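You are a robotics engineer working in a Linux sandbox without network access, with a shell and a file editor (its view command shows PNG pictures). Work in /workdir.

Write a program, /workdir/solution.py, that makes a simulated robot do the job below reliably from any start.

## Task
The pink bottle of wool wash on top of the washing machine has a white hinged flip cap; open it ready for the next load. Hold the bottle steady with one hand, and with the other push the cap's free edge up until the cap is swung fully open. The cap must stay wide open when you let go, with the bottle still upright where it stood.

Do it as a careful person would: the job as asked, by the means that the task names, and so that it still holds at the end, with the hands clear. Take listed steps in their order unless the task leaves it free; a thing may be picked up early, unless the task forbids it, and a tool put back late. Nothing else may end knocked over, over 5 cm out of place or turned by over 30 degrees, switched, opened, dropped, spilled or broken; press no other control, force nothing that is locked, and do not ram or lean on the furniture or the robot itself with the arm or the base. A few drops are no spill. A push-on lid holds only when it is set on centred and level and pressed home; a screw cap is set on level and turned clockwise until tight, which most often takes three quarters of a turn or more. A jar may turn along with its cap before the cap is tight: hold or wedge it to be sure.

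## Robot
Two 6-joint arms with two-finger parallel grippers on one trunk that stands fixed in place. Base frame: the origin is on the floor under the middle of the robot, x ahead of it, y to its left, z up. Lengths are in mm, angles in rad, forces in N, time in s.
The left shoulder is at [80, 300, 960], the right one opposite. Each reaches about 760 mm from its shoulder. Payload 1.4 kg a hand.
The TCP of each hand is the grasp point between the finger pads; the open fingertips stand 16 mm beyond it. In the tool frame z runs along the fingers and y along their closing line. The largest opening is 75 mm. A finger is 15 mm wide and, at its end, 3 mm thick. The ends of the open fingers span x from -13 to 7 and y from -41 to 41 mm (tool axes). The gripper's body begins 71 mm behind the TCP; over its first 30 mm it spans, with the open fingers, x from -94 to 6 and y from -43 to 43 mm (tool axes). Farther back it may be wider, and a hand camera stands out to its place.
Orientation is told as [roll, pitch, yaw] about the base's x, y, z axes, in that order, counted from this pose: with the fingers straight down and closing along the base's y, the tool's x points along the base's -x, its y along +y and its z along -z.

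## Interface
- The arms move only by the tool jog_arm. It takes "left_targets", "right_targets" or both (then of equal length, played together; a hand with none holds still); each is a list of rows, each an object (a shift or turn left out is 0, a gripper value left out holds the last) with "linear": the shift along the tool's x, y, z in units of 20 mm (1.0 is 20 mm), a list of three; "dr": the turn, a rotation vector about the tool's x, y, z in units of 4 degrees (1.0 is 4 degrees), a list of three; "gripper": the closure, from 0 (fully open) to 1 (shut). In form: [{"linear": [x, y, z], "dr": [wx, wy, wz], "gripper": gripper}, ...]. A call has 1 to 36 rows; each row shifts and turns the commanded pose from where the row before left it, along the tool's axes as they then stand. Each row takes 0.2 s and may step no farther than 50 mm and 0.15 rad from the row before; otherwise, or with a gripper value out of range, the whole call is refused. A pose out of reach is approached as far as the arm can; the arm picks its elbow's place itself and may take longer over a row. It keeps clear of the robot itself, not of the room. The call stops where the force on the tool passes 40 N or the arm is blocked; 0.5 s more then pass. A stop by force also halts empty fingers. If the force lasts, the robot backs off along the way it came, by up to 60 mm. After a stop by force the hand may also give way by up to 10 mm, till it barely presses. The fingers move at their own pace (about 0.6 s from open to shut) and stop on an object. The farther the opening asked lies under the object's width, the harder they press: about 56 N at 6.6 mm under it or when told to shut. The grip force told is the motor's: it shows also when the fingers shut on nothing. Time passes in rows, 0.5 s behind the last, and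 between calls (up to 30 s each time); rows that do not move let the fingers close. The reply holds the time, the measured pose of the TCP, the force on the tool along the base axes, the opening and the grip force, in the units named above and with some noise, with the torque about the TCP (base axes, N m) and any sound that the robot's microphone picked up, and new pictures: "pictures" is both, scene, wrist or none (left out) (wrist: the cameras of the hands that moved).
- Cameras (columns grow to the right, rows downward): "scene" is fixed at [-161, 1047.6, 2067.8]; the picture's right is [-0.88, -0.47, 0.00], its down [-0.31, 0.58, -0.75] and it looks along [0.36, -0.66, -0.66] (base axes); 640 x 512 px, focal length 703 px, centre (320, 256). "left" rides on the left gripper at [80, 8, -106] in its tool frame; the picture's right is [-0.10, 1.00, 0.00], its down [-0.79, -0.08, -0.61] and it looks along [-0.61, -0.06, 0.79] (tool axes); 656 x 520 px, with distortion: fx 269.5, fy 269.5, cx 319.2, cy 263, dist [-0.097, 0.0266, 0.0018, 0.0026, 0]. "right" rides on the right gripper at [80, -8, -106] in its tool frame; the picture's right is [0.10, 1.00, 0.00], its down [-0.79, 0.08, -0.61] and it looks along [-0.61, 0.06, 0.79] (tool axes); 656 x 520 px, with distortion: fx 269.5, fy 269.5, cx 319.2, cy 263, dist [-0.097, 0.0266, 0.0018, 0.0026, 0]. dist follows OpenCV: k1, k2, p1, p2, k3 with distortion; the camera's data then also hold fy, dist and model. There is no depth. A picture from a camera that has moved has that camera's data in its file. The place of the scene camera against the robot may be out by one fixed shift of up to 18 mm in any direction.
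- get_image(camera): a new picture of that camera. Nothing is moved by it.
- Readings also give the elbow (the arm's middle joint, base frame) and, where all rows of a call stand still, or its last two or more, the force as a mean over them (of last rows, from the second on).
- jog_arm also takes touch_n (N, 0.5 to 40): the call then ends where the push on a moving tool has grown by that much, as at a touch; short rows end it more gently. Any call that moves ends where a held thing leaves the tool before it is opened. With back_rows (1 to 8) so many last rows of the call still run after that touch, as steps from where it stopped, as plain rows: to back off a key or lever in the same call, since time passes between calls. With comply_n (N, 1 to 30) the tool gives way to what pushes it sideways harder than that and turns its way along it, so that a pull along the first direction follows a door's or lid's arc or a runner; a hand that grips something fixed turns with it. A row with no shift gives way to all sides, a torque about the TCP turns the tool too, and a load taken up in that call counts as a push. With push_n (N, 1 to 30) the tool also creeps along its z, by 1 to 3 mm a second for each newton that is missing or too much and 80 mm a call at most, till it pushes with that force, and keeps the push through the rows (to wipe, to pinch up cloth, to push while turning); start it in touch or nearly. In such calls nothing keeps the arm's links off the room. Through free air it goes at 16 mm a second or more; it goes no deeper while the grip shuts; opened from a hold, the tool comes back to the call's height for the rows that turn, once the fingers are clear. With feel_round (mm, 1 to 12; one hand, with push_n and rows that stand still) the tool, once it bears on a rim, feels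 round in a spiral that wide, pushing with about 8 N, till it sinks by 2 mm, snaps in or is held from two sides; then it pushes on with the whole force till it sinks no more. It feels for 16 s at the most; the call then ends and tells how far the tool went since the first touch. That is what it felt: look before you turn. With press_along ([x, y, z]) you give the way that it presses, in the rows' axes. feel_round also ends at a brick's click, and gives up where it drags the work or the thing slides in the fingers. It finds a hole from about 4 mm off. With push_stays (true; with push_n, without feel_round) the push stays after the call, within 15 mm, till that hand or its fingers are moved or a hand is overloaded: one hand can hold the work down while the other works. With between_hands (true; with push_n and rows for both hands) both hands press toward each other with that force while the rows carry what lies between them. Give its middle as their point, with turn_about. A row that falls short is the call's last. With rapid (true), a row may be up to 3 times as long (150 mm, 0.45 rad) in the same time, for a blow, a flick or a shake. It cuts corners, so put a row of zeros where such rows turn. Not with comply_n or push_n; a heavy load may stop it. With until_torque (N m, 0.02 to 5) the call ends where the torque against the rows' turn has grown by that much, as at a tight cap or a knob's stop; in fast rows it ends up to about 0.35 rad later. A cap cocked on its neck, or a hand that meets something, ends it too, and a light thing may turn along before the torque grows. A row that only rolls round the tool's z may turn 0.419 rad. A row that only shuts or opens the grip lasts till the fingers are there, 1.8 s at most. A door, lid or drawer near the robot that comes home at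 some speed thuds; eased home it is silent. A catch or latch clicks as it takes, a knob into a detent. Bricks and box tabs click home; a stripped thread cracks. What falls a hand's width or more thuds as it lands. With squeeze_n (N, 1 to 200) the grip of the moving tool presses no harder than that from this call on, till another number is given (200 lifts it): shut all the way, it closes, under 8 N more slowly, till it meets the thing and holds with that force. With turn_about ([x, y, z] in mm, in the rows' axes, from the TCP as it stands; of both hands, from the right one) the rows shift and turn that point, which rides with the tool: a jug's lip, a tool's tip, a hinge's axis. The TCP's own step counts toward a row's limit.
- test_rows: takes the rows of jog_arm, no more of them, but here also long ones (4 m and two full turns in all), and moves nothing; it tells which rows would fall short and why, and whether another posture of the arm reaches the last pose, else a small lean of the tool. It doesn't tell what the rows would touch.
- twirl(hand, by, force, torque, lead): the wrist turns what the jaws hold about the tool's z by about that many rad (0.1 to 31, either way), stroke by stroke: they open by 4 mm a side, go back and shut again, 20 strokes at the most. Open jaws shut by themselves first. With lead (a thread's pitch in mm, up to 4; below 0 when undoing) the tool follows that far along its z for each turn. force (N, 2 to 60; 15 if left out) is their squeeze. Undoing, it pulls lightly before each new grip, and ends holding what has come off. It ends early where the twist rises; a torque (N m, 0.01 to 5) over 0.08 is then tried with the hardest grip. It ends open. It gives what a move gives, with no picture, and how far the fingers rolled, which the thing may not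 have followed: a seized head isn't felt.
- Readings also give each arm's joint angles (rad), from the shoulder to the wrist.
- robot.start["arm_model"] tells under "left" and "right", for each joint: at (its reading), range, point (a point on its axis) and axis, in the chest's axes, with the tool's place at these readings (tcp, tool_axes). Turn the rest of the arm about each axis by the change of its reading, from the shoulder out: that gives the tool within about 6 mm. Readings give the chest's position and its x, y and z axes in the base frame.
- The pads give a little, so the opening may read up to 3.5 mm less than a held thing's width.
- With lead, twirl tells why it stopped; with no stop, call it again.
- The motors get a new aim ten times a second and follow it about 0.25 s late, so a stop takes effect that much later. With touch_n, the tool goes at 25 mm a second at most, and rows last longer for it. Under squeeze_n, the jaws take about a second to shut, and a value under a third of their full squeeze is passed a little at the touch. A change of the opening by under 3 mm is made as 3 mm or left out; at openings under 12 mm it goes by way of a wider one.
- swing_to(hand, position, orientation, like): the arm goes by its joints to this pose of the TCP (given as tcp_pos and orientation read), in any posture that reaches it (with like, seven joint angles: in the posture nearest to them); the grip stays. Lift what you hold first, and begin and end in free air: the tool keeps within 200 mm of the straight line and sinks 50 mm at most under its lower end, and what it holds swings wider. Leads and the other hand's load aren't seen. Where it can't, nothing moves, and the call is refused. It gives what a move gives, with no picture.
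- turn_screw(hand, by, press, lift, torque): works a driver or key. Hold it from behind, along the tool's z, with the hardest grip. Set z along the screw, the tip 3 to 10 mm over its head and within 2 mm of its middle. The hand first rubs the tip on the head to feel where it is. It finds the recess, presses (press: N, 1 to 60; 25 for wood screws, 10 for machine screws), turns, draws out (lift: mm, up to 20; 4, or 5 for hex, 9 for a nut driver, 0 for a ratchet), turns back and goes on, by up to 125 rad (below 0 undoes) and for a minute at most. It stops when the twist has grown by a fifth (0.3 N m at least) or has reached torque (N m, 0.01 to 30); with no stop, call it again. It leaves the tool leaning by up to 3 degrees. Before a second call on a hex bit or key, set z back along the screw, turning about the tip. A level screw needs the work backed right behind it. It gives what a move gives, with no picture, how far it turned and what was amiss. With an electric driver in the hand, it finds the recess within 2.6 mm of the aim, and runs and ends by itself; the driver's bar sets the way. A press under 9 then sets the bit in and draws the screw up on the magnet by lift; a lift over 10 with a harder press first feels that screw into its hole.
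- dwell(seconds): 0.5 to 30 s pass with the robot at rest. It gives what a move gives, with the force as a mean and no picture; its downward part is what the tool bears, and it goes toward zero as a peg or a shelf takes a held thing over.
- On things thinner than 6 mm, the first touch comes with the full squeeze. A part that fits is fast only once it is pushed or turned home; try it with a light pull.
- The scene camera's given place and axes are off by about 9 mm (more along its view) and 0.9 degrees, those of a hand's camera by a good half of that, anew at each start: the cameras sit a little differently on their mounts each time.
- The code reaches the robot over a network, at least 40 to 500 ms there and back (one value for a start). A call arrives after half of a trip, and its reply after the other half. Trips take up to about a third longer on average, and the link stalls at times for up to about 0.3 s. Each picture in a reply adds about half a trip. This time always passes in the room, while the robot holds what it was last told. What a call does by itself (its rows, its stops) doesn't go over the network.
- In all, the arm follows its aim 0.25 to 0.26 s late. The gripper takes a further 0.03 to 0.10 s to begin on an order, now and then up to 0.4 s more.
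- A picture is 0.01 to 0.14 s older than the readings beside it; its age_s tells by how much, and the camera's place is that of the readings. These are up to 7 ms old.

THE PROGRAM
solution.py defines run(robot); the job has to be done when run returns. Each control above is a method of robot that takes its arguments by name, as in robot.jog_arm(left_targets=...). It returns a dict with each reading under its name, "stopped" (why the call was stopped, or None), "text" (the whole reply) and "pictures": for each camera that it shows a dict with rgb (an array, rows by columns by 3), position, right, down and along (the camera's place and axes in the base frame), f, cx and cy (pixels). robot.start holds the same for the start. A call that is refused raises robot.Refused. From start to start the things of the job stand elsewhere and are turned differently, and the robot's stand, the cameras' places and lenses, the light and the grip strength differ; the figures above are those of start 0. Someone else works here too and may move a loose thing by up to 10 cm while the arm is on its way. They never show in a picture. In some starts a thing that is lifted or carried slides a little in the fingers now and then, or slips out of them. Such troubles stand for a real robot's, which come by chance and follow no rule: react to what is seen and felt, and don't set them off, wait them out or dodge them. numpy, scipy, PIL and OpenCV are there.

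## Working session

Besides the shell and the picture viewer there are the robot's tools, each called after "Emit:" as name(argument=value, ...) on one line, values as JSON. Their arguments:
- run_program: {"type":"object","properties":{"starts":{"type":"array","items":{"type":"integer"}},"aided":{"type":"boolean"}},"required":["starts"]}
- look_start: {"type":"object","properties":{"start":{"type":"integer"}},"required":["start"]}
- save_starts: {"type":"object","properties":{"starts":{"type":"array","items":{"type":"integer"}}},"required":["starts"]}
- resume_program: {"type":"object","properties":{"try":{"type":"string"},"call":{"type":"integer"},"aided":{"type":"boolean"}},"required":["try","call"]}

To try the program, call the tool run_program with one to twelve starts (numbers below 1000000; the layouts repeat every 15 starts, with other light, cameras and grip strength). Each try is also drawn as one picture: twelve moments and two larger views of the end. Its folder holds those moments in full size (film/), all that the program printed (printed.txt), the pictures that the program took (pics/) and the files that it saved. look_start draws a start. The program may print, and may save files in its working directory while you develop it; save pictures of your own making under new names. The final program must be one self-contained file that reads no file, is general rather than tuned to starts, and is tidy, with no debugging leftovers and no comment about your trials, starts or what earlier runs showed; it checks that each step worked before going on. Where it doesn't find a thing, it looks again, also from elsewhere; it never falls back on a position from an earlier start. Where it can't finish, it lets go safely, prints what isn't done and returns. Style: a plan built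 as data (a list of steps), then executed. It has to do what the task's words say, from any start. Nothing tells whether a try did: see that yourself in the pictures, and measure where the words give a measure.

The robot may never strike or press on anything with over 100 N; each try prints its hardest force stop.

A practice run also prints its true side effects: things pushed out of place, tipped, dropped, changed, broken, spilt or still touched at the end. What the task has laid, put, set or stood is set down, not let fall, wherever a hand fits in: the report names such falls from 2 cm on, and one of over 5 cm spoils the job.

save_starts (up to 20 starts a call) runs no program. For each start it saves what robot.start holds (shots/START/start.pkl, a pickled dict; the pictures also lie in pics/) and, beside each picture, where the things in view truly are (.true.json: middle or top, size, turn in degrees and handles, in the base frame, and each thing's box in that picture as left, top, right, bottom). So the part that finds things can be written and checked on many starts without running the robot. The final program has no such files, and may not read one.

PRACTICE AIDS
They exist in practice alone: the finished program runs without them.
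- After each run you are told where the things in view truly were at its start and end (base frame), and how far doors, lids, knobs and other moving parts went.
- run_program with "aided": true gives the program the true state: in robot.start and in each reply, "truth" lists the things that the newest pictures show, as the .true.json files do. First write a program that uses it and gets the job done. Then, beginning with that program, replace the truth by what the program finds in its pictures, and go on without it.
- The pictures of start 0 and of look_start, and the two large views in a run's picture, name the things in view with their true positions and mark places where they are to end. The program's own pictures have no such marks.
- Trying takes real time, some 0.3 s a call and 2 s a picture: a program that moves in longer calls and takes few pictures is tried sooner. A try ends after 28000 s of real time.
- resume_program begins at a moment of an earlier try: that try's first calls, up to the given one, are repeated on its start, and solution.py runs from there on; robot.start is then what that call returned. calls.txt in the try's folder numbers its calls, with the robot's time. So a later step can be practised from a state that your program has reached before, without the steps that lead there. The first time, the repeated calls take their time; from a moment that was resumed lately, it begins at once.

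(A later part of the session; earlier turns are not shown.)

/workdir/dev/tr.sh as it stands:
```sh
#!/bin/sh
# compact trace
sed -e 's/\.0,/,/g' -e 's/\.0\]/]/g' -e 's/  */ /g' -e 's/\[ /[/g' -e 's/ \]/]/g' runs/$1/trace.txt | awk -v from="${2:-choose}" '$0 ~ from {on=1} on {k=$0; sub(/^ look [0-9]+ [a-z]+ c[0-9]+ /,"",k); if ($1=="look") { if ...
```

```bash
cd /workdir && python dev/sum.py '034*'
```

```text
034_start2 0,0,y0,t0,L0 [(left,340,7),(right,100,65)] [LID 0.0] [sq left 57.2 54.6] 1,0,y0,t0,L0 1,-1,y0,t0,L0 [sq right 31.0 55.4] 2,-2,y0,t1,L0.1 2,-3,y0,t2,L0.2 2,-4,y0,t2,L0.4 2,-5,y1,t3,L2.6 2,-3,y0,t2,L8.6 2,-3,y0,t2,L14.1 2,-2,y0,t1,L24 2,0,y0,t0,L39.8 2,0,y0,t0,L48.5 2,0,y0,t0,L48.7 <s29 work d9 0.93> [LID 47.5] 2,-1,y0,t0,L130 [LID 130.0] [letgo] 2,0,y1,t0,L130 [LID 130.0]
034_start3 0,0,y0,t0,L0 [(right,340,7),(left,230,41)] <s6 above d8 0.94> [LID 0.0] [sq right 57.2 59.5] 0,-1,y1,t0,L0 [sq left 31.0 58.9] 0,-1,y1,t0,L0.1 0,-1,y1,t0,L0.2 0,1,y1,t1,L0.3 0,1,y0,t1,L2.4 1,0,y0,t1,L8.2 1,0,y0,t1,L11.9 1,-1,y0,t0,L20.7 2,-2,y0,t0,L33.8 3,-2,y0,t0,L41.7 [LID 40.0] 3,-2,y0,t0,L130 [LID 130.0] [letgo] 2,-2,y1,t0,L130 <s32 above d12 0.94> [LID 127.5]
034_start6 0,0,y0,t0,L0 [(left,20,7),(right,130,53)] [LID 0.0] [sq left 56.9 58.3] -1,1,y1,t0,L0 [sq right 31.0 58.8] 0,1,y1,t0,L0 0,1,y1,t1,L0.1 1,0,y0,t2,L0.2 1,0,y0,t2,L0.3 2,0,y1,t2,L0.7 2,0,y1,t2,L7.2 2,0,y1,t2,L12.3 2,0,y1,t2,L23.1 2,0,y1,t2,L32.3 2,0,y1,t1,L39.6 2,0,y0,t1,L39.6 [LID 40.0] 2,0,y0,t1,L130 [LID 130.0] [letgo] 0,2,y0,t0,L130 <s31 above d13 0.96> [LID 127.5]
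034_start8 0,0,y0,t0,L0 [(right,290,13),(left,110,41)] <s6 above d8 0.94> <s9 above d10 0.95> [LID 0.0] [sq right 45.1 50.6] 2,2,y0,t0,L0 [sq left 31.1 50.5] 2,2,y1,t0,L0.1 1,2,y1,t1,L0.3 0,2,y2,t1,L0.4 2,2,y1,t1,L6.1 2,2,y1,t1,L10.3 2,2,y1,t1,L14.9 3,1,y1,t0,L21.4 8,-2,y0,t0,L39 9,-3,y0,t0,L46.4 9,-2,y0,t0,L46.4 [LID 47.5] 9,-2,y0,t0,L130 [LID 127.5] [letgo] 8,-2,y0,t0,L130 <s31 above d9 0.94> [LID 130.0]
034_start9 0,0,y0,t0,L0 [(left,310,7),(right,100,5)] [LID 0.0] [sq left 50.2 57.6] 2,-1,y0,t0,L0 2,-1,y1,t0,L0 [sq right 31.0 57.8] 2,-1,y1,t0,L0.1 2,-1,y1,t0,L0.3 2,-2,y1,t1,L2.2 1,-2,y0,t1,L10.8 1,-2,y0,t0,L16.7 2,-1,y0,t0,L21.3 2,-1,y0,t0,L28.5 2,-2,y0,t0,L37 2,-2,y0,t0,L44.8 2,-2,y1,t0,L44.7 2,-2,y1,t0,L40.5 [LID 42.5] 2,-2,y1,t0,L130 [LID 130.0] [letgo] 0,-1,y2,t0,L130 <s33 above d12 0.93> [LID 130.0]
034_start10 0,0,y0,t0,L0 [(right,10,7),(left,260,41)] [LID 0.0] [sq right 57.4 60.0] 1,1,y0,t0,L0 [sq left 30.9 60.0] 1,1,y0,t0,L0.1 1,3,y-1,t2,L0.2 1,4,y-1,t2,L0.4 1,4,y0,t2,L6.5 1,3,y0,t2,L11.4 1,3,y0,t1,L16.7 1,2,y0,t1,L27.7 1,2,y0,t1,L35.7 1,2,y0,t1,L43.3 1,2,y0,t1,L43.4 1,2,y0,t1,L43.3 [LID 45.0] 2,2,y0,t1,L130 [LID 130.0] [letgo] 0,2,y0,t0,L130 [LID 130.0]
```

View /workdir/runs/034_start3/film.png

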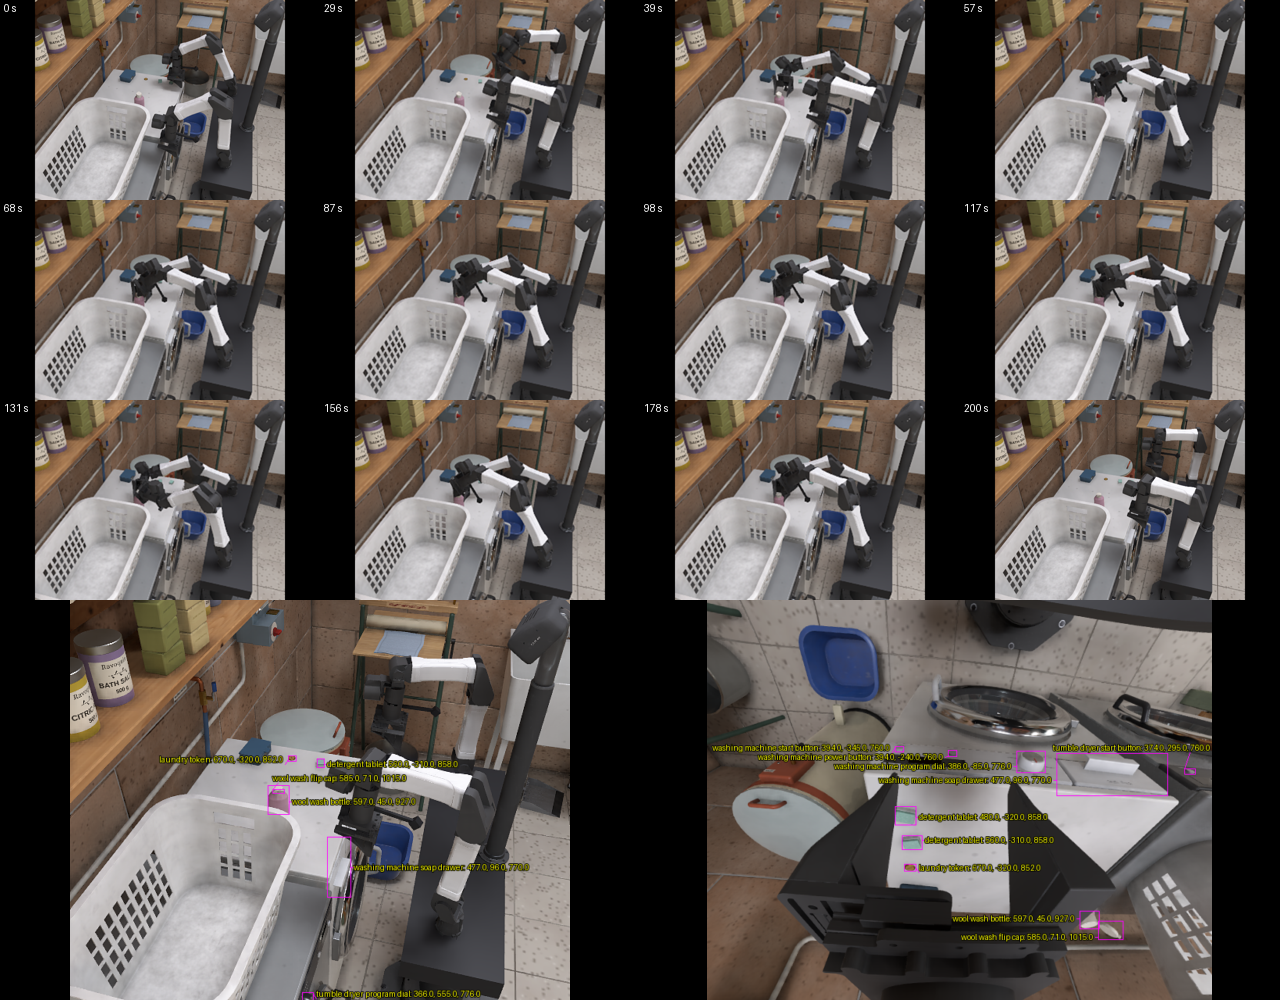

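Emit:
run_program(starts=[105,106,109,110,112,116,117,118,119], aided=true)

```text
start 105: the program ran to its end; ended at 167 s after 129 calls; force stops 0; side effects: none; picture: runs/035_start105/film.png
truly, at the start (base frame, mm): wool wash bottle middle [605.0, -130.0, 927.0], turned -116.0 degrees; wool wash flip cap middle [605.0, -130.0, 1007.0], turned to -0.0 degrees (shut 0.0, open 130.0); detergent tablet middle [430.0, -270.0, 858.0], turned 80.0 degrees; detergent tablet middle [510.0, -260.0, 858.0], turned 105.0 degrees; tumble dryer start button middle [324.0, 345.0, 760.0], slid to -0.0 (shut 0.0, open 2.0); washing machine start button middle [344.0, -295.0, 760.0], slid to -0.0 (shut 0.0, open 2.0); washing machine power button middle [344.0, -190.0, 760.0], slid to -0.0 (shut 0.0, open 2.0); tumble dryer power button middle [324.0, 450.0, 760.0], slid to -0.0 (shut 0.0, open 2.0); washing machine soap drawer middle [427.0, 146.0, 770.0], slid to 0.0 (shut 0.0, open 200.0); washing machine program dial middle [336.0, -35.0, 776.0], turned to 0.0 degrees (shut 0.0, open 315.0); tumble dryer program dial middle [316.0, 605.0, 776.0], turned to 0.0 degrees (shut 0.0, open 315.0); token tin lid middle [748.0, -250.0, 888.0], turned to -0.0 degrees (shut 0.0, open 100.0); token tin middle [750.0, -250.0, 867.0], turned -95.0 degrees; laundry basket middle [580.0, 600.0, 985.0], turned -90.0 degrees
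truly, at the end (base frame, mm): wool wash bottle middle [608.0, -135.0, 927.0], turned -107.0 degrees; wool wash flip cap middle [635.0, -143.0, 1015.0], turned to 130.0 degrees (shut 0.0, open 130.0); detergent tablet middle [430.0, -270.0, 858.0], turned 80.0 degrees; washing machine start button middle [344.0, -295.0, 760.0], slid to -0.0 (shut 0.0, open 2.0); detergent tablet middle [510.0, -260.0, 858.0], turned 105.0 degrees; washing machine power button middle [344.0, -190.0, 760.0], slid to -0.0 (shut 0.0, open 2.0); washing machine soap drawer middle [427.0, 146.0, 770.0], slid to 0.0 (shut 0.0, open 200.0); washing machine program dial middle [336.0, -35.0, 776.0], turned to 0.0 degrees (shut 0.0, open 315.0); laundry token middle [620.0, -270.0, 852.0], turned 120.0 degrees; tumble dryer program dial middle [316.0, 605.0, 776.0], turned to 0.0 degrees (shut 0.0, open 315.0)
truly, parts that move: wool wash flip cap turns from 0 (shut) to 130 (open) degrees: -0 at the start, -0 to 130 on the way, 130 at the end; tumble dryer start button slides from 0 (shut) to 2 (open) mm: -0 at the start, -0 to -0 on the way, -0 at the end; washing machine start button slides from 0 (shut) to 2 (open) mm: -0 at the start, -0 to -0 on the way, -0 at the end; washing machine power button slides from 0 (shut) to 2 (open) mm: -0 at the start, -0 to -0 on the way, -0 at the end; tumble dryer power button slides from 0 (shut) to 2 (open) mm: -0 at the start, -0 to -0 on the way, -0 at the end; washing machine soap drawer slides from 0 (shut) to 200 (open) mm: 0 at the start, 0 to 0 on the way, 0 at the end; washing machine program dial turns from 0 (shut) to 315 (open) degrees: 0 at the start, 0 to 0 on the way, 0 at the end; tumble dryer program dial turns from 0 (shut) to 315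 (open) degrees: 0 at the start, 0 to 0 on the way, 0 at the end
The cap is wide open and the bottle stands upright.

start 106: the program ran to its end; ended at 151 s after 115 calls; force stops 0; side effects: none; picture: runs/035_start106/film.png
truly, at the start (base frame, mm): wool wash bottle middle [450.0, -133.0, 927.0], turned 157.0 degrees; wool wash flip cap middle [450.0, -133.0, 1007.0], turned to -0.0 degrees (shut 0.0, open 130.0); detergent tablet middle [480.0, -270.0, 858.0], turned 80.0 degrees; washing machine start button middle [394.0, -295.0, 760.0], slid to -0.0 (shut 0.0, open 2.0); tumble dryer start button middle [374.0, 345.0, 760.0], slid to -0.0 (shut 0.0, open 2.0); washing machine power button middle [394.0, -190.0, 760.0], slid to -0.0 (shut 0.0, open 2.0); detergent tablet middle [560.0, -260.0, 858.0], turned 105.0 degrees; tumble dryer power button middle [374.0, 450.0, 760.0], slid to -0.0 (shut 0.0, open 2.0); washing machine soap drawer middle [477.0, 146.0, 770.0], slid to 0.0 (shut 0.0, open 200.0); laundry token middle [670.0, -270.0, 852.0], turned 120.0 degrees; washing machine program dial middle [386.0, -35.0, 776.0], turned to 0.0 degrees (shut 0.0, open 315.0); tumble dryer program dial middle [366.0, 605.0, 776.0], turned to 0.0 degrees (shut 0.0, open 315.0); token tin lid middle [798.0, -250.0, 888.0], turned to -0.0 degrees (shut 0.0, open 100.0); token tin middle [800.0, -250.0, 867.0], turned -95.0 degrees
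truly, at the end (base frame, mm): wool wash bottle middle [452.0, -132.0, 927.0], turned 157.0 degrees; wool wash flip cap middle [441.0, -158.0, 1015.0], turned to 130.0 degrees (shut 0.0, open 130.0); detergent tablet middle [480.0, -270.0, 858.0], turned 80.0 degrees; washing machine start button middle [394.0, -295.0, 760.0], slid to -0.0 (shut 0.0, open 2.0); washing machine power button middle [394.0, -190.0, 760.0], slid to -0.0 (shut 0.0, open 2.0); tumble dryer start button middle [374.0, 345.0, 760.0], slid to -0.0 (shut 0.0, open 2.0); detergent tablet middle [560.0, -260.0, 858.0], turned 105.0 degrees; washing machine soap drawer middle [477.0, 146.0, 770.0], slid to 0.0 (shut 0.0, open 200.0); washing machine program dial middle [386.0, -35.0, 776.0], turned to 0.0 degrees (shut 0.0, open 315.0); laundry token middle [670.0, -270.0, 852.0], turned 120.0 degrees
truly, parts that move: wool wash flip cap turns from 0 (shut) to 130 (open) degrees: -0 at the start, -0 to 130 on the way, 130 at the end; washing machine start button slides from 0 (shut) to 2 (open) mm: -0 at the start, -0 to -0 on the way, -0 at the end; tumble dryer start button slides from 0 (shut) to 2 (open) mm: -0 at the start, -0 to -0 on the way, -0 at the end; washing machine power button slides from 0 (shut) to 2 (open) mm: -0 at the start, -0 to -0 on the way, -0 at the end; tumble dryer power button slides from 0 (shut) to 2 (open) mm: -0 at the start, -0 to -0 on the way, -0 at the end; washing machine soap drawer slides from 0 (shut) to 200 (open) mm: 0 at the start, 0 to 0 on the way, 0 at the end; washing machine program dial turns from 0 (shut) to 315 (open) degrees: 0 at the start, 0 to 0 on the way, 0 at the end; tumble dryer program dial turns from 0 (shut) to 315 (open) degrees: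 0 at the start, 0 to 0 on the way, 0 at the end
The cap is wide open and the bottle stands upright.

start 109: the program ran to its end; ended at 155 s after 115 calls; force stops 0; side effects: none; picture: runs/035_start109/film.png
truly, at the start (base frame, mm): wool wash bottle middle [536.0, -68.0, 927.0], turned 162.0 degrees; wool wash flip cap middle [536.0, -68.0, 1007.0], turned to -0.0 degrees (shut 0.0, open 130.0); detergent tablet middle [480.0, -270.0, 858.0], turned 80.0 degrees; washing machine start button middle [394.0, -295.0, 760.0], slid to -0.0 (shut 0.0, open 2.0); tumble dryer start button middle [374.0, 345.0, 760.0], slid to -0.0 (shut 0.0, open 2.0); washing machine power button middle [394.0, -190.0, 760.0], slid to -0.0 (shut 0.0, open 2.0); detergent tablet middle [560.0, -260.0, 858.0], turned 105.0 degrees; tumble dryer power button middle [374.0, 450.0, 760.0], slid to -0.0 (shut 0.0, open 2.0); washing machine soap drawer middle [477.0, 146.0, 770.0], slid to 0.0 (shut 0.0, open 200.0); laundry token middle [670.0, -270.0, 852.0], turned 120.0 degrees; washing machine program dial middle [386.0, -35.0, 776.0], turned to 0.0 degrees (shut 0.0, open 315.0); tumble dryer program dial middle [366.0, 605.0, 776.0], turned to 0.0 degrees (shut 0.0, open 315.0); token tin lid middle [798.0, -250.0, 888.0], turned to -0.0 degrees (shut 0.0, open 100.0); token tin middle [800.0, -250.0, 867.0], turned -95.0 degrees
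truly, at the end (base frame, mm): wool wash bottle middle [540.0, -67.0, 927.0], turned 163.0 degrees; wool wash flip cap middle [531.0, -94.0, 1015.0], turned to 130.0 degrees (shut 0.0, open 130.0); detergent tablet middle [480.0, -270.0, 858.0], turned 80.0 degrees; washing machine start button middle [394.0, -295.0, 760.0], slid to -0.0 (shut 0.0, open 2.0); washing machine power button middle [394.0, -190.0, 760.0], slid to -0.0 (shut 0.0, open 2.0); detergent tablet middle [560.0, -260.0, 858.0], turned 105.0 degrees; washing machine soap drawer middle [477.0, 146.0, 770.0], slid to 0.0 (shut 0.0, open 200.0); washing machine program dial middle [386.0, -35.0, 776.0], turned to 0.0 degrees (shut 0.0, open 315.0); laundry token middle [670.0, -270.0, 852.0], turned 120.0 degrees
truly, parts that move: wool wash flip cap turns from 0 (shut) to 130 (open) degrees: -0 at the start, -0 to 130 on the way, 130 at the end; washing machine start button slides from 0 (shut) to 2 (open) mm: -0 at the start, -0 to -0 on the way, -0 at the end; tumble dryer start button slides from 0 (shut) to 2 (open) mm: -0 at the start, -0 to -0 on the way, -0 at the end; washing machine power button slides from 0 (shut) to 2 (open) mm: -0 at the start, -0 to -0 on the way, -0 at the end; tumble dryer power button slides from 0 (shut) to 2 (open) mm: -0 at the start, -0 to -0 on the way, -0 at the end; washing machine soap drawer slides from 0 (shut) to 200 (open) mm: 0 at the start, 0 to 0 on the way, 0 at the end; washing machine program dial turns from 0 (shut) to 315 (open) degrees: 0 at the start, 0 to 0 on the way, 0 at the end; tumble dryer program dial turns from 0 (shut) to 315 (open) degrees: 0 at the start, 0 to 0 on the way, 0 at the end
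The cap is wide open and the bottle stands upright.

start 110: the program ran to its end; ended at 196 s after 127 calls; force stops 0; side effects: none; picture: runs/035_start110/film.png
truly, at the start (base frame, mm): wool wash bottle middle [500.0, -103.0, 927.0], turned 144.0 degrees; wool wash flip cap middle [500.0, -103.0, 1007.0], turned to -0.0 degrees (shut 0.0, open 130.0); washing machine start button middle [444.0, -295.0, 760.0], slid to -0.0 (shut 0.0, open 2.0); tumble dryer start button middle [424.0, 345.0, 760.0], slid to -0.0 (shut 0.0, open 2.0); detergent tablet middle [530.0, -270.0, 858.0], turned 80.0 degrees; washing machine power button middle [444.0, -190.0, 760.0], slid to -0.0 (shut 0.0, open 2.0); tumble dryer power button middle [424.0, 450.0, 760.0], slid to -0.0 (shut 0.0, open 2.0); detergent tablet middle [610.0, -260.0, 858.0], turned 105.0 degrees; washing machine soap drawer middle [527.0, 146.0, 770.0], slid to 0.0 (shut 0.0, open 200.0); washing machine program dial middle [436.0, -35.0, 776.0], turned to 0.0 degrees (shut 0.0, open 315.0); tumble dryer program dial middle [416.0, 605.0, 776.0], turned to 0.0 degrees (shut 0.0, open 315.0); laundry token middle [720.0, -270.0, 852.0], turned 120.0 degrees; laundry basket middle [680.0, 600.0, 985.0], turned -90.0 degrees
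truly, at the end (base frame, mm): wool wash bottle middle [500.0, -102.0, 927.0], turned 142.0 degrees; wool wash flip cap middle [483.0, -124.0, 1015.0], turned to 130.0 degrees (shut 0.0, open 130.0); detergent tablet middle [530.0, -270.0, 858.0], turned 80.0 degrees; washing machine start button middle [444.0, -295.0, 760.0], slid to -0.0 (shut 0.0, open 2.0); tumble dryer start button middle [424.0, 345.0, 760.0], slid to -0.0 (shut 0.0, open 2.0); washing machine power button middle [444.0, -190.0, 760.0], slid to -0.0 (shut 0.0, open 2.0); washing machine program dial middle [436.0, -35.0, 776.0], turned to 0.0 degrees (shut 0.0, open 315.0); detergent tablet middle [610.0, -260.0, 858.0], turned 105.0 degrees; washing machine soap drawer middle [527.0, 146.0, 770.0], slid to 0.0 (shut 0.0, open 200.0)
truly, parts that move: wool wash flip cap turns from 0 (shut) to 130 (open) degrees: -0 at the start, -0 to 130 on the way, 130 at the end; washing machine start button slides from 0 (shut) to 2 (open) mm: -0 at the start, -0 to -0 on the way, -0 at the end; tumble dryer start button slides from 0 (shut) to 2 (open) mm: -0 at the start, -0 to -0 on the way, -0 at the end; washing machine power button slides from 0 (shut) to 2 (open) mm: -0 at the start, -0 to -0 on the way, -0 at the end; tumble dryer power button slides from 0 (shut) to 2 (open) mm: -0 at the start, -0 to -0 on the way, -0 at the end; washing machine soap drawer slides from 0 (shut) to 200 (open) mm: 0 at the start, 0 to 0 on the way, 0 at the end; washing machine program dial turns from 0 (shut) to 315 (open) degrees: 0 at the start, 0 to 0 on the way, 0 at the end; tumble dryer program dial turns from 0 (shut) to 315 (open) degrees: 0 at the start, 0 to 0 on the way, 0 at the end
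The cap is wide open and the bottle stands upright.

start 112: the program ran to its end; ended at 138 s after 113 calls; force stops 0; side effects: none; picture: runs/035_start112/film.png
truly, at the start (base frame, mm): wool wash bottle middle [491.0, -84.0, 927.0], turned -180.0 degrees; wool wash flip cap middle [491.0, -84.0, 1007.0], turned to -0.0 degrees (shut 0.0, open 130.0); detergent tablet middle [430.0, -270.0, 858.0], turned 80.0 degrees; detergent tablet middle [510.0, -260.0, 858.0], turned 105.0 degrees; tumble dryer start button middle [324.0, 345.0, 760.0], slid to -0.0 (shut 0.0, open 2.0); washing machine start button middle [344.0, -295.0, 760.0], slid to -0.0 (shut 0.0, open 2.0); washing machine power button middle [344.0, -190.0, 760.0], slid to -0.0 (shut 0.0, open 2.0); tumble dryer power button middle [324.0, 450.0, 760.0], slid to -0.0 (shut 0.0, open 2.0); laundry token middle [620.0, -270.0, 852.0], turned 120.0 degrees; washing machine soap drawer middle [427.0, 146.0, 770.0], slid to 0.0 (shut 0.0, open 200.0); washing machine program dial middle [336.0, -35.0, 776.0], turned to 0.0 degrees (shut 0.0, open 315.0); tumble dryer program dial middle [316.0, 605.0, 776.0], turned to 0.0 degrees (shut 0.0, open 315.0); token tin lid middle [748.0, -250.0, 888.0], turned to -0.0 degrees (shut 0.0, open 100.0); token tin middle [750.0, -250.0, 867.0], turned -95.0 degrees; laundry basket middle [580.0, 600.0, 985.0], turned -90.0 degrees
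truly, at the end (base frame, mm): wool wash bottle middle [488.0, -83.0, 927.0], turned -180.0 degrees; wool wash flip cap middle [488.0, -111.0, 1015.0], turned to 130.0 degrees (shut 0.0, open 130.0); detergent tablet middle [430.0, -270.0, 858.0], turned 80.0 degrees; washing machine start button middle [344.0, -295.0, 760.0], slid to -0.0 (shut 0.0, open 2.0); washing machine power button middle [344.0, -190.0, 760.0], slid to -0.0 (shut 0.0, open 2.0); detergent tablet middle [510.0, -260.0, 858.0], turned 105.0 degrees; washing machine soap drawer middle [427.0, 146.0, 770.0], slid to 0.0 (shut 0.0, open 200.0); washing machine program dial middle [336.0, -35.0, 776.0], turned to 0.0 degrees (shut 0.0, open 315.0); laundry token middle [620.0, -270.0, 852.0], turned 120.0 degrees
truly, parts that move: wool wash flip cap turns from 0 (shut) to 130 (open) degrees: -0 at the start, -0 to 130 on the way, 130 at the end; tumble dryer start button slides from 0 (shut) to 2 (open) mm: -0 at the start, -0 to -0 on the way, -0 at the end; washing machine start button slides from 0 (shut) to 2 (open) mm: -0 at the start, -0 to -0 on the way, -0 at the end; washing machine power button slides from 0 (shut) to 2 (open) mm: -0 at the start, -0 to -0 on the way, -0 at the end; tumble dryer power button slides from 0 (shut) to 2 (open) mm: -0 at the start, -0 to -0 on the way, -0 at the end; washing machine soap drawer slides from 0 (shut) to 200 (open) mm: 0 at the start, 0 to 0 on the way, 0 at the end; washing machine program dial turns from 0 (shut) to 315 (open) degrees: 0 at the start, 0 to 0 on the way, 0 at the end; tumble dryer program dial turns from 0 (shut) to 315 (open) degrees: 0 at the start, 0 to 0 on the way, 0 at the end
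The cap is wide open and the bottle stands upright.

start 116: the program ran to its end; ended at 149 s after 105 calls; force stops 0; side effects: none; picture: runs/035_start116/film.png
truly, at the start (base frame, mm): wool wash bottle middle [464.0, 81.0, 927.0], turned 10.0 degrees; wool wash flip cap middle [464.0, 81.0, 1007.0], turned to -0.0 degrees (shut 0.0, open 130.0); detergent tablet middle [480.0, -220.0, 858.0], turned 80.0 degrees; washing machine start button middle [394.0, -245.0, 760.0], slid to -0.0 (shut 0.0, open 2.0); tumble dryer start button middle [374.0, 395.0, 760.0], slid to -0.0 (shut 0.0, open 2.0); washing machine soap drawer middle [477.0, 196.0, 770.0], slid to 0.0 (shut 0.0, open 200.0); detergent tablet middle [560.0, -210.0, 858.0], turned 105.0 degrees; washing machine power button middle [394.0, -140.0, 760.0], slid to -0.0 (shut 0.0, open 2.0); tumble dryer power button middle [374.0, 500.0, 760.0], slid to -0.0 (shut 0.0, open 2.0); washing machine program dial middle [386.0, 15.0, 776.0], turned to 0.0 degrees (shut 0.0, open 315.0); token tin lid middle [798.0, -200.0, 888.0], turned to -0.0 degrees (shut 0.0, open 100.0); token tin middle [800.0, -200.0, 867.0], turned -95.0 degrees; laundry basket middle [630.0, 650.0, 985.0], turned -90.0 degrees; spin dryer lever middle [519.0, -610.0, 581.0], turned to -0.0 degrees (shut 0.0, open 90.0)
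truly, at the end (base frame, mm): wool wash bottle middle [463.0, 80.0, 927.0], turned 10.0 degrees; wool wash flip cap middle [458.0, 108.0, 1015.0], turned to 130.0 degrees (shut 0.0, open 130.0); detergent tablet middle [480.0, -220.0, 858.0], turned 80.0 degrees; washing machine start button middle [394.0, -245.0, 760.0], slid to -0.0 (shut 0.0, open 2.0); washing machine power button middle [394.0, -140.0, 760.0], slid to -0.0 (shut 0.0, open 2.0); detergent tablet middle [560.0, -210.0, 858.0], turned 105.0 degrees; washing machine soap drawer middle [477.0, 196.0, 770.0], slid to 0.0 (shut 0.0, open 200.0); washing machine program dial middle [386.0, 15.0, 776.0], turned to 0.0 degrees (shut 0.0, open 315.0); laundry token middle [670.0, -220.0, 852.0], turned 120.0 degrees
truly, parts that move: wool wash flip cap turns from 0 (shut) to 130 (open) degrees: -0 at the start, -0 to 130 on the way, 130 at the end; washing machine start button slides from 0 (shut) to 2 (open) mm: -0 at the start, -0 to -0 on the way, -0 at the end; tumble dryer start button slides from 0 (shut) to 2 (open) mm: -0 at the start, -0 to -0 on the way, -0 at the end; washing machine soap drawer slides from 0 (shut) to 200 (open) mm: 0 at the start, 0 to 0 on the way, 0 at the end; washing machine power button slides from 0 (shut) to 2 (open) mm: -0 at the start, -0 to -0 on the way, -0 at the end; tumble dryer power button slides from 0 (shut) to 2 (open) mm: -0 at the start, -0 to -0 on the way, -0 at the end; washing machine program dial turns from 0 (shut) to 315 (open) degrees: 0 at the start, 0 to 0 on the way, 0 at the end; token tin lid turns from 0 (shut) to 100 (open) degrees: -0 at the start, -0 to -0 on the way, -0 at the end
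The cap is wide open and the bottle stands upright.

start 117: the program ran to its end; ended at 155 s after 112 calls; force stops 0; side effects: none; picture: runs/035_start117/film.png
truly, at the start (base frame, mm): wool wash bottle middle [516.0, 133.0, 927.0], turned -72.0 degrees; wool wash flip cap middle [516.0, 133.0, 1007.0], turned to -0.0 degrees (shut 0.0, open 130.0); detergent tablet middle [480.0, -220.0, 858.0], turned 80.0 degrees; washing machine start button middle [394.0, -245.0, 760.0], slid to -0.0 (shut 0.0, open 2.0); tumble dryer start button middle [374.0, 395.0, 760.0], slid to -0.0 (shut 0.0, open 2.0); washing machine soap drawer middle [477.0, 196.0, 770.0], slid to 0.0 (shut 0.0, open 200.0); detergent tablet middle [560.0, -210.0, 858.0], turned 105.0 degrees; washing machine power button middle [394.0, -140.0, 760.0], slid to -0.0 (shut 0.0, open 2.0); tumble dryer power button middle [374.0, 500.0, 760.0], slid to -0.0 (shut 0.0, open 2.0); laundry token middle [670.0, -220.0, 852.0], turned 120.0 degrees; washing machine program dial middle [386.0, 15.0, 776.0], turned to 0.0 degrees (shut 0.0, open 315.0); token tin lid middle [798.0, -200.0, 888.0], turned to -0.0 degrees (shut 0.0, open 100.0); token tin middle [800.0, -200.0, 867.0], turned -95.0 degrees; laundry basket middle [630.0, 650.0, 985.0], turned -90.0 degrees
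truly, at the end (base frame, mm): wool wash bottle middle [513.0, 130.0, 927.0], turned -71.0 degrees; wool wash flip cap middle [540.0, 139.0, 1015.0], turned to 130.0 degrees (shut 0.0, open 130.0); detergent tablet middle [480.0, -220.0, 858.0], turned 80.0 degrees; washing machine start button middle [394.0, -245.0, 760.0], slid to -0.0 (shut 0.0, open 2.0); washing machine power button middle [394.0, -140.0, 760.0], slid to -0.0 (shut 0.0, open 2.0); tumble dryer start button middle [374.0, 395.0, 760.0], slid to -0.0 (shut 0.0, open 2.0); detergent tablet middle [560.0, -210.0, 858.0], turned 105.0 degrees; washing machine soap drawer middle [477.0, 196.0, 770.0], slid to 0.0 (shut 0.0, open 200.0); washing machine program dial middle [386.0, 15.0, 776.0], turned to 0.0 degrees (shut 0.0, open 315.0); laundry token middle [670.0, -220.0, 852.0], turned 120.0 degrees
truly, parts that move: wool wash flip cap turns from 0 (shut) to 130 (open) degrees: -0 at the start, -0 to 130 on the way, 130 at the end; washing machine start button slides from 0 (shut) to 2 (open) mm: -0 at the start, -0 to -0 on the way, -0 at the end; tumble dryer start button slides from 0 (shut) to 2 (open) mm: -0 at the start, -0 to -0 on the way, -0 at the end; washing machine soap drawer slides from 0 (shut) to 200 (open) mm: 0 at the start, 0 to 0 on the way, 0 at the end; washing machine power button slides from 0 (shut) to 2 (open) mm: -0 at the start, -0 to -0 on the way, -0 at the end; tumble dryer power button slides from 0 (shut) to 2 (open) mm: -0 at the start, -0 to -0 on the way, -0 at the end; washing machine program dial turns from 0 (shut) to 315 (open) degrees: 0 at the start, 0 to 0 on the way, 0 at the end; token tin lid turns from 0 (shut) to 100 (open) degrees: -0 at the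 start, -0 to -0 on the way, -0 at the end
The cap is wide open and the bottle stands upright.

start 118: the program ran to its end; ended at 281 s after 221 calls; force stops 0; side effects: none; picture: runs/035_start118/film.png
truly, at the start (base frame, mm): wool wash bottle middle [591.0, -23.0, 927.0], turned -152.0 degrees; wool wash flip cap middle [591.0, -23.0, 1007.0], turned to -0.0 degrees (shut 0.0, open 130.0); detergent tablet middle [430.0, -270.0, 858.0], turned 80.0 degrees; detergent tablet middle [510.0, -260.0, 858.0], turned 105.0 degrees; tumble dryer start button middle [324.0, 345.0, 760.0], slid to -0.0 (shut 0.0, open 2.0); washing machine start button middle [344.0, -295.0, 760.0], slid to -0.0 (shut 0.0, open 2.0); washing machine power button middle [344.0, -190.0, 760.0], slid to -0.0 (shut 0.0, open 2.0); tumble dryer power button middle [324.0, 450.0, 760.0], slid to -0.0 (shut 0.0, open 2.0); washing machine soap drawer middle [427.0, 146.0, 770.0], slid to 0.0 (shut 0.0, open 200.0); laundry token middle [620.0, -270.0, 852.0], turned 120.0 degrees; washing machine program dial middle [336.0, -35.0, 776.0], turned to 0.0 degrees (shut 0.0, open 315.0); tumble dryer program dial middle [316.0, 605.0, 776.0], turned to 0.0 degrees (shut 0.0, open 315.0); token tin lid middle [748.0, -250.0, 888.0], turned to -0.0 degrees (shut 0.0, open 100.0); token tin middle [750.0, -250.0, 867.0], turned -95.0 degrees; laundry basket middle [580.0, 600.0, 985.0], turned -90.0 degrees
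truly, at the end (base frame, mm): wool wash bottle middle [593.0, -24.0, 927.0], turned -150.0 degrees; wool wash flip cap middle [607.0, -48.0, 1015.0], turned to 130.0 degrees (shut 0.0, open 130.0); detergent tablet middle [430.0, -270.0, 858.0], turned 80.0 degrees; washing machine start button middle [344.0, -295.0, 760.0], slid to -0.0 (shut 0.0, open 2.0); detergent tablet middle [510.0, -260.0, 858.0], turned 105.0 degrees; washing machine power button middle [344.0, -190.0, 760.0], slid to -0.0 (shut 0.0, open 2.0); washing machine soap drawer middle [427.0, 146.0, 770.0], slid to 0.0 (shut 0.0, open 200.0); washing machine program dial middle [336.0, -35.0, 776.0], turned to 0.0 degrees (shut 0.0, open 315.0); laundry token middle [620.0, -270.0, 852.0], turned 120.0 degrees
truly, parts that move: wool wash flip cap turns from 0 (shut) to 130 (open) degrees: -0 at the start, -0 to 130 on the way, 130 at the end; tumble dryer start button slides from 0 (shut) to 2 (open) mm: -0 at the start, -0 to -0 on the way, -0 at the end; washing machine start button slides from 0 (shut) to 2 (open) mm: -0 at the start, -0 to -0 on the way, -0 at the end; washing machine power button slides from 0 (shut) to 2 (open) mm: -0 at the start, -0 to -0 on the way, -0 at the end; tumble dryer power button slides from 0 (shut) to 2 (open) mm: -0 at the start, -0 to -0 on the way, -0 at the end; washing machine soap drawer slides from 0 (shut) to 200 (open) mm: 0 at the start, 0 to 0 on the way, 0 at the end; washing machine program dial turns from 0 (shut) to 315 (open) degrees: 0 at the start, 0 to 0 on the way, 0 at the end; tumble dryer program dial turns from 0 (shut) to 315 (open) degrees: 0 at the start, 0 to 0 on the way, 0 at the end
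Could not push the cap's free edge up: a place is out of the right arm's reach.
The cap is wide open and the bottle stands upright.

start 119: the program ran to its end; ended at 187 s after 117 calls; force stops 0; side effects: none; picture: runs/035_start119/film.png
truly, at the start (base frame, mm): wool wash bottle middle [470.0, 22.0, 927.0], turned -158.0 degrees; wool wash flip cap middle [470.0, 22.0, 1007.0], turned to -0.0 degrees (shut 0.0, open 130.0); detergent tablet middle [480.0, -270.0, 858.0], turned 80.0 degrees; washing machine start button middle [394.0, -295.0, 760.0], slid to -0.0 (shut 0.0, open 2.0); tumble dryer start button middle [374.0, 345.0, 760.0], slid to -0.0 (shut 0.0, open 2.0); washing machine power button middle [394.0, -190.0, 760.0], slid to -0.0 (shut 0.0, open 2.0); detergent tablet middle [560.0, -260.0, 858.0], turned 105.0 degrees; tumble dryer power button middle [374.0, 450.0, 760.0], slid to -0.0 (shut 0.0, open 2.0); washing machine soap drawer middle [477.0, 146.0, 770.0], slid to 0.0 (shut 0.0, open 200.0); laundry token middle [670.0, -270.0, 852.0], turned 120.0 degrees; washing machine program dial middle [386.0, -35.0, 776.0], turned to 0.0 degrees (shut 0.0, open 315.0); tumble dryer program dial middle [366.0, 605.0, 776.0], turned to 0.0 degrees (shut 0.0, open 315.0); token tin lid middle [798.0, -250.0, 888.0], turned to -0.0 degrees (shut 0.0, open 100.0); token tin middle [800.0, -250.0, 867.0], turned -95.0 degrees
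truly, at the end (base frame, mm): wool wash bottle middle [467.0, 23.0, 927.0], turned -158.0 degrees; wool wash flip cap middle [478.0, -3.0, 1015.0], turned to 130.0 degrees (shut 0.0, open 130.0); detergent tablet middle [480.0, -270.0, 858.0], turned 80.0 degrees; washing machine start button middle [394.0, -295.0, 760.0], slid to -0.0 (shut 0.0, open 2.0); washing machine power button middle [394.0, -190.0, 760.0], slid to -0.0 (shut 0.0, open 2.0); tumble dryer start button middle [374.0, 345.0, 760.0], slid to -0.0 (shut 0.0, open 2.0); detergent tablet middle [560.0, -260.0, 858.0], turned 105.0 degrees; washing machine program dial middle [386.0, -35.0, 776.0], turned to 0.0 degrees (shut 0.0, open 315.0); washing machine soap drawer middle [477.0, 146.0, 770.0], slid to 0.0 (shut 0.0, open 200.0); laundry token middle [670.0, -270.0, 852.0], turned 120.0 degrees
truly, parts that move: wool wash flip cap turns from 0 (shut) to 130 (open) degrees: -0 at the start, -0 to 130 on the way, 130 at the end; washing machine start button slides from 0 (shut) to 2 (open) mm: -0 at the start, -0 to -0 on the way, -0 at the end; tumble dryer start button slides from 0 (shut) to 2 (open) mm: -0 at the start, -0 to -0 on the way, -0 at the end; washing machine power button slides from 0 (shut) to 2 (open) mm: -0 at the start, -0 to -0 on the way, -0 at the end; tumble dryer power button slides from 0 (shut) to 2 (open) mm: -0 at the start, -0 to -0 on the way, -0 at the end; washing machine soap drawer slides from 0 (shut) to 200 (open) mm: 0 at the start, 0 to 0 on the way, 0 at the end; washing machine program dial turns from 0 (shut) to 315 (open) degrees: 0 at the start, 0 to 0 on the way, 0 at the end; tumble dryer program dial turns from 0 (shut) to 315 (open) degrees: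 0 at the start, 0 to 0 on the way, 0 at the end
The cap is wide open and the bottle stands upright.
```

```bash
cd /workdir && python dev/sum.py '035*'
```

```text
035_start105 0,0,y0,t0,L0 [(left,300,7),(right,100,5)] <s6 above d16 0.94> <s7 before d9 0.95> [LID 0.0] [sq left 45.8 55.9] 2,-4,y7,t0,L0 3,-4,y7,t0,L0 [sq right 30.6 56.6] 3,-4,y7,t0,L2.3 2,-4,y7,t0,L7.7 3,-4,y7,t0,L12.4 3,-4,y7,t0,L16.4 3,-4,y7,t0,L20.2 3,-4,y7,t0,L24.8 3,-4,y8,t0,L29.7 3,-5,y8,t0,L35.2 3,-6,y9,t1,L42.1 3,-6,y9,t1,L37.4 [LID 40.0] 4,-6,y9,t0,L130 [LID 130.0] [letgo] 3,-5,y9,t0,L130 <s32 above d17 0.93> [LID 130.0]
035_start106 0,0,y0,t0,L0 [(left,10,7),(right,130,65)] <s6 above d23 0.95> [LID 2.5] [sq left 58.2 51.6] 0,-1,y-1,t0,L0 [sq right 31.0 52.0] 0,-1,y-1,t0,L0.2 0,-3,y-1,t2,L0.4 0,-3,y-1,t2,L1.4 0,-2,y-1,t1,L6.7 0,-2,y-1,t1,L11 1,-2,y-1,t1,L15.8 1,-2,y-1,t1,L22 1,-1,y0,t1,L32 4,0,y0,t0,L47.7 3,-1,y0,t0,L47.7 [LID 47.5] 4,-1,y0,t0,L130 [LID 127.5] [letgo] 2,1,y0,t0,L130 <s32 above d9 0.96> [LID 130.0]
035_start109 0,0,y0,t0,L0 [(left,10,7),(right,130,53)] <s6 above d9 0.95> <s7 before d13 0.95> <s9 above d8 0.96> [LID 2.5] [sq left 57.6 51.1] 2,-1,y0,t0,L0 [sq right 31.0 50.8] 2,-1,y0,t0,L0.1 2,-1,y0,t0,L1.6 2,-1,y0,t0,L6.7 2,-1,y0,t0,L10.7 2,-1,y0,t0,L14.5 2,-1,y0,t0,L19 3,-1,y0,t0,L31.6 3,-1,y0,t0,L39 5,0,y1,t0,L46.6 5,0,y0,t0,L46.6 <s31 work d9 0.96> [LID 47.5] 5,0,y0,t0,L130 [LID 130.0] [letgo] 4,1,y1,t0,L130 <s34 above d25 0.95> [LID 130.0]
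035_start110 0,0,y0,t0,L0 [(left,20,7),(right,130,53)] [LID 2.5] [sq left 56.9 51.7] 0,1,y-1,t1,L0 1,1,y-1,t1,L0 [sq right 30.9 51.5] 0,0,y-1,t1,L0.1 0,-1,y-1,t2,L0.2 -1,-3,y-1,t3,L0.3 -1,-3,y-1,t4,L0.9 1,-1,y-1,t2,L7.3 1,-1,y-1,t2,L11.8 1,-1,y-1,t2,L19 2,0,y-1,t2,L37.7 2,1,y-1,t1,L46.9 [LID 47.5] 2,0,y-1,t1,L130 2,0,y-1,t0,L130 [LID 130.0] [letgo] 0,1,y-2,t0,L130 <s32 above d11 0.95> [LID 130.0]
035_start112 0,0,y0,t0,L0 [(left,350,7),(right,110,65)] [LID 0.0] [sq left 57.4 58.1] [sq right 31.0 57.8] 0,0,y0,t0,L0.3 0,0,y0,t0,L4.2 0,0,y0,t0,L7.9 0,0,y0,t0,L12.2 0,0,y0,t0,L20.6 0,0,y0,t0,L25.6 0,0,y0,t0,L31.9 0,0,y0,t0,L38.3 0,0,y0,t0,L45.9 0,0,y0,t0,L46 [LID 45.0] 0,0,y0,t0,L130 [LID 130.0] [letgo] -3,1,y0,t0,L130 <s32 above d9 0.95> [LID 130.0]
035_start116 0,0,y0,t0,L0 [(right,0,7),(left,240,65)] <s6 above d9 0.92> [LID 0.0] [sq right 58.8 59.0] -1,0,y-1,t0,L0 [sq left 30.7 58.5] -1,0,y-1,t0,L0.1 -1,1,y-1,t1,L0.2 -1,3,y-1,t2,L0.6 -1,2,y0,t1,L6.2 -1,1,y0,t1,L11 -1,0,y0,t0,L15.7 0,0,y0,t0,L29.6 0,0,y0,t0,L37.2 0,0,y0,t0,L45.1 0,0,y0,t0,L45.2 [LID 45.0] 0,0,y0,t0,L130 [LID 127.5] [letgo] -1,-1,y0,t0,L130 <s33 above d11 0.92> [LID 127.5]
035_start117 0,0,y0,t0,L0 [(right,90,7),(left,290,17)] <s6 above d18 0.94> <s7 before d9 0.96> <s9 above d14 0.95> <s10 before d9 0.98> [LID 0.0] [sq right 43.2 57.5] 0,-2,y1,t0,L0 [sq left 31.0 58.2] 0,-2,y1,t0,L0.2 0,-2,y1,t0,L0.3 0,-2,y1,t0,L6.2 0,-2,y1,t0,L10.4 0,-2,y1,t0,L14.1 0,-2,y1,t0,L20.8 0,-2,y1,t0,L30.8 0,-2,y1,t0,L37.1 0,-2,y1,t0,L45.3 0,-2,y1,t0,L31.3 <s29 work d10 0.98> [LID 42.5] 0,-2,y1,t0,L130 [LID 127.5] [letgo] -3,-3,y1,t0,L130 <s32 above d17 0.95> <s33 above d9 0.95> [LID 130.0]
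035_start118 0,0,y0,t0,L0 [(left,0,7),(right,130,29)] [LID 0.0] [sq left 58.6 60.7] 1,0,y0,t0,L0 [sq right 30.8 60.3] 1,0,y0,t0,L0.1 2,-1,y1,t1,L1.3 2,-1,y1,t1,L6.6 2,-1,y1,t1,L10.6 2,-1,y1,t1,L14.9 2,-1,y1,t1,L18.6 2,0,y1,t1,L26.3 2,0,y0,t0,L33.6 2,0,y0,t0,L41.8 2,0,y0,t0,L10.1 <s29 work d10 0.97> [LID 7.5] 3,-1,y1,t0,L6.7 [sq right 31.2 59.7] 3,-1,y0,t0,L6.4 3,-1,y1,t0,L6.5 4,-1,y1,t1,L8.1 5,-1,y2,t1,L11.8 5,-1,y2,t1,L15.6 5,-1,y2,t1,L20.8 5,-1,y2,t1,L25.1 5,-1,y2,t1,L32.2 5,-1,y2,t0,L42.5 4,-1,y1,t0,L51.7 [TROUBLE a place is out of the right arm's reach] 3,0,y2,t0,L51.7 [(left,0,7),(right,120,29)] [LID 52.5] [sq left 58.8 60.2] 2,-1,y2,t0,L130 [LID 130.0] [letgo] <s58 above d9 0.95> [LID 130.0]
035_start119 0,0,y0,t0,L0 [(left,10,7),(right,130,53)] [LID 0.0] [sq left 58.1 52.6] -2,1,y0,t0,L0 [sq right 30.8 53.4] -2,0,y0,t1,L0.1 -1,0,y0,t1,L0.4 -1,0,y0,t1,L2.6 -1,0,y0,t1,L7.6 -1,0,y0,t1,L12.2 -1,0,y0,t1,L18 -1,0,y0,t1,L28.9 -1,0,y0,t1,L36.8 -1,1,y0,t1,L45.2 -1,1,y0,t0,L45.3 -1,0,y0,t0,L45.3 [LID 45.0] 0,0,y0,t0,L130 [LID 127.5] [letgo] -3,1,y0,t0,L130 [LID 127.5]
```

```bash
cd /workdir && dev/tr.sh 035_start118 "free edge" | cut -c1-170 | sed -n 1,75p
```

```text
push the cap's free edge up call 39
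 settle right t64 [0.4 0.2 -1.8] [-0. 0.1 -0.2]
 look 15 right c44 ([592, -23, 927], -152, 0) -0.0
 sight 15 right beside d [-0.6 -1.4 0.2] [0.7 0.5 -0.] like 0.96 off work [-14. 19.5 10.1] tilt [2. -0.5]
 settle right t77 [0.1 -0.4 -1.3] [-0. -0.2 0.3]
 sight 16 right work d [1.8 -1.2 0.2] [0.4 0.5 -0.] like 0.97 off work [-2. 1.1 -0.9] tilt [2.1 0.2]
 settle right t78 [-0.7 -0. 0.5] [0.1 -0.1 -0.2]
 sight 17 right work d [0.5 -0.2 -0.4] [0. -0. 0.] like 0.97 off work [-1.1 0.1 1.6] tilt [2.1 0.2]
 squeeze right 30.8 60.3
 look 18 right c60 ([592, -23, 927], -152, 0) 0.0
 sight 18 right work d [-0.5 -0.2 0.3] [0. -0. 0.] like 0.97 off work [-0.8 0.5 1.2] tilt [2.2 0.2]
 look 19 right c62 ([592, -23, 927], -152, 0) 0.1
 sight 19 right work d [-2.6 -0.2 -0.5] [0.2 -0.3 0.] like 0.96 off work [-1.4 0.5 1.4] tilt [2.5 0.]
 look 20 right c64 ([593, -24, 927], -151, 1) 1.3
 sight 20 right work d [-1.2 -0.8 0.7] [0.2 -0.5 0.] like 0.97 off work [-1.9 0.8 1.6] tilt [2.9 -0.3]
 look 21 right c66 ([593, -24, 927], -151, 1) 6.6
 sight 21 right work d [2.6 0.2 -0.1] [-0.6 -0.1 0.] like 0.97 off work [-2.7 0.3 2.4] tilt [2.5 -0.6]
 look 22 right c68 ([593, -24, 927], -151, 1) 10.6
 sight 22 right work d [-0.1 0.2 0.1] [-0.2 -0.2 0.] like 0.97 off work [-3.3 0.3 2.5] tilt [2.3 -0.9]
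 look 23 right c70 ([593, -24, 927], -151, 1) 14.9
 sight 23 right work d [-0.3 0.1 -0.3] [-0.1 0.1 0.] like 0.97 off work [-4.1 0.4 3.4] tilt [2.2 -0.9]
 look 24 right c72 ([593, -24, 927], -151, 1) 18.6
 sight 24 right work d [-0.1 -0.4 -0.2] [0.1 0.2 -0.] like 0.97 off work [-4.7 0.1 3.7] tilt [2.2 -0.6]
 look 25 right c74 ([593, -23, 927], -151, 1) 26.3
 sight 25 right work d [-0.3 -0.4 -1.] [0.2 0.4 -0.] like 0.96 off work [-6.5 0.6 5.9] tilt [2.2 -0.2]
 look 26 right c76 ([593, -23, 927], -152, 0) 33.6
 sight 26 right work d [-0.8 0.4 -1.1] [0.3 0.6 -0.] like 0.92 off work [-8.2 0.8 6.7] tilt [2.1 0.5]
 look 27 right c78 ([593, -23, 927], -152, 0) 41.8
 sight 27 right work d [-0.7 -2.1 -1.4] [0.4 0.7 -0.] like 0.90 off work [-11.1 2.2 6.5] tilt [2.1 1.3]
 sight 28 right work d [-1.7 1.1 -0.1] [-0.8 -0.1 0.] like 0.90 off work [-10.5 0.2 6.9] tilt [1.5 0.8]
 settle right t110 [3.2 1.8 -2.9] [0.5 0.9 0.6]
 look 29 right c92 ([593, -23, 927], -152, 0) 10.1
 sight 29 right work d [1.6 5.5 7.9] [-0.9 -1.2 0.] like 0.97 off work [-2.6 -9.9 0.8] tilt [1.4 -0.7]
 LID 7.5
 settle right t119 [-0.4 -0.3 1.8] [0. -0.3 0.]
 look 30 right c100 ([594, -24, 927], -151, 0) 6.7
 sight 30 right work d [0.5 -3.8 -3.5] [0.4 -0.3 -0.] like 0.96 off work [-15.2 21.3 17.8] tilt [1.9 -0.8]
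 settle right t123 [-0.7 -0.1 0.4] [-0.1 -0.1 -0.]
 sight 31 right work d [1. -0.8 -0.3] [0.2 0.2 -0.] like 0.97 off work [-1.8 0.8 -0.9] tilt [2. -0.5]
 settle right t127 [0.1 0.6 -0.] [-0. -0. -0.1]
 sight 32 right work d [-0.2 -0.2 -0.2] [-0.1 -0. 0.] like 0.97 off work [0.3 0.8 -1.3] tilt [1.9 -0.6]
 squeeze right 31.2 59.7
 look 33 right c111 ([594, -24, 927], -152, 0) 6.4
 sight 33 right work d [-0.9 -0.3 0.1] [0.1 0.2 -0.] like 0.97 off work [-0.9 0.4 -1.2] tilt [1.9 -0.3]
 look 34 right c113 ([594, -24, 927], -151, 0) 6.5
 sight 34 right work d [-2. -0.2 0.1] [0.3 -0.1 -0.] like 0.97 off work [-0.9 0.6 -1.2] tilt [2.3 -0.2]
 look 35 right c115 ([595, -24, 927], -151, 1) 8.1
 sight 35 right work d [-0. -0.9 -0.2] [0.1 -0.3 0.] like 0.97 off work [-2.2 0.8 -1.1] tilt [2.5 -0.5]
 look 36 right c117 ([596, -24, 927], -150, 1) 11.8
 sight 36 right work d [0.5 -0.5 0.6] [-0.3 -0.3 0.] like 0.97 off work [-3.4 0.7 -0.6] tilt [2.4 -0.9]
 look 37 right c119 ([596, -24, 927], -150, 1) 15.6
 sight 37 right work d [1.1 -0.1 -0.3] [0. 0.2 -0.] like 0.97 off work [-3.7 0.6 -0.5] tilt [2.3 -0.8]
 look 38 right c121 ([596, -24, 927], -150, 1) 20.8
 sight 38 right work d [-0.1 -0. -0.1] [-0.3 -0.1 0.] like 0.97 off work [-4. 0.4 0.2] tilt [2.2 -1.]
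 look 39 right c123 ([596, -24, 927], -150, 1) 25.1
 sight 39 right work d [0.2 -0.4 -0.8] [0.2 0.3 -0.] like 0.97 off work [-5.5 0.8 1.1] tilt [2.2 -0.6]
 look 40 right c125 ([596, -24, 927], -150, 1) 32.2
 sight 40 right work d [-0.9 0.1 -0.4] [0.1 0.2 -0.] like 0.96 off work [-6. 0.8 2.6] tilt [2.1 -0.4]
 look 41 right c127 ([596, -24, 927], -150, 0) 42.5
 sight 41 right work d [-0.5 0. -1.3] [0.2 0.5 -0.] like 0.92 off work [-8.2 1. 4.8] tilt [2. 0.1]
 look 42 right c129 ([595, -24, 927], -151, 0) 51.7
 sight 42 right work d [-0.3 -1.2 -1.7] [0.8 1.1 -0.] like 0.90 off work [-11.6 2.6 5.] tilt [2.1 1.5]
 sight 43 right work d [-2.3 -0.1 0.1] [-0.5 0. -0.] like 0.90 off work [-11.3 1.9 5.3] tilt [1.7 1.3]
 TROUBLE a place is out of the right arm's reach
 holder moved [-1.1 -1.1 -14.1] [0.7 4.9 0.9] 58.8
 settle right t149 [0.4 -0.4 0.3] [0. -0.5 -0.1]
 settle right t153 [0.6 -0.3 -3.1] [-0.3 0.3 -0.3]
 settle left t164 [0.2 0.3 -1.] [0.2 0.2 0.]
 settle left t166 [-0.8 -1.8 0.6] [0. 0. 0.1]
 settle left t168 [-0.2 0.4 -0.2] [-0. 0.1 -0.1]
 settle right t171 [0.1 0.1 -1.2] [-0.3 0.3 0.1]
raise both hands call 148
check the cameras against the fingertips call 151
find the bottle call 151
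 look 44 left c153 ([594, -23, 927], -150, 0) 51.7
```

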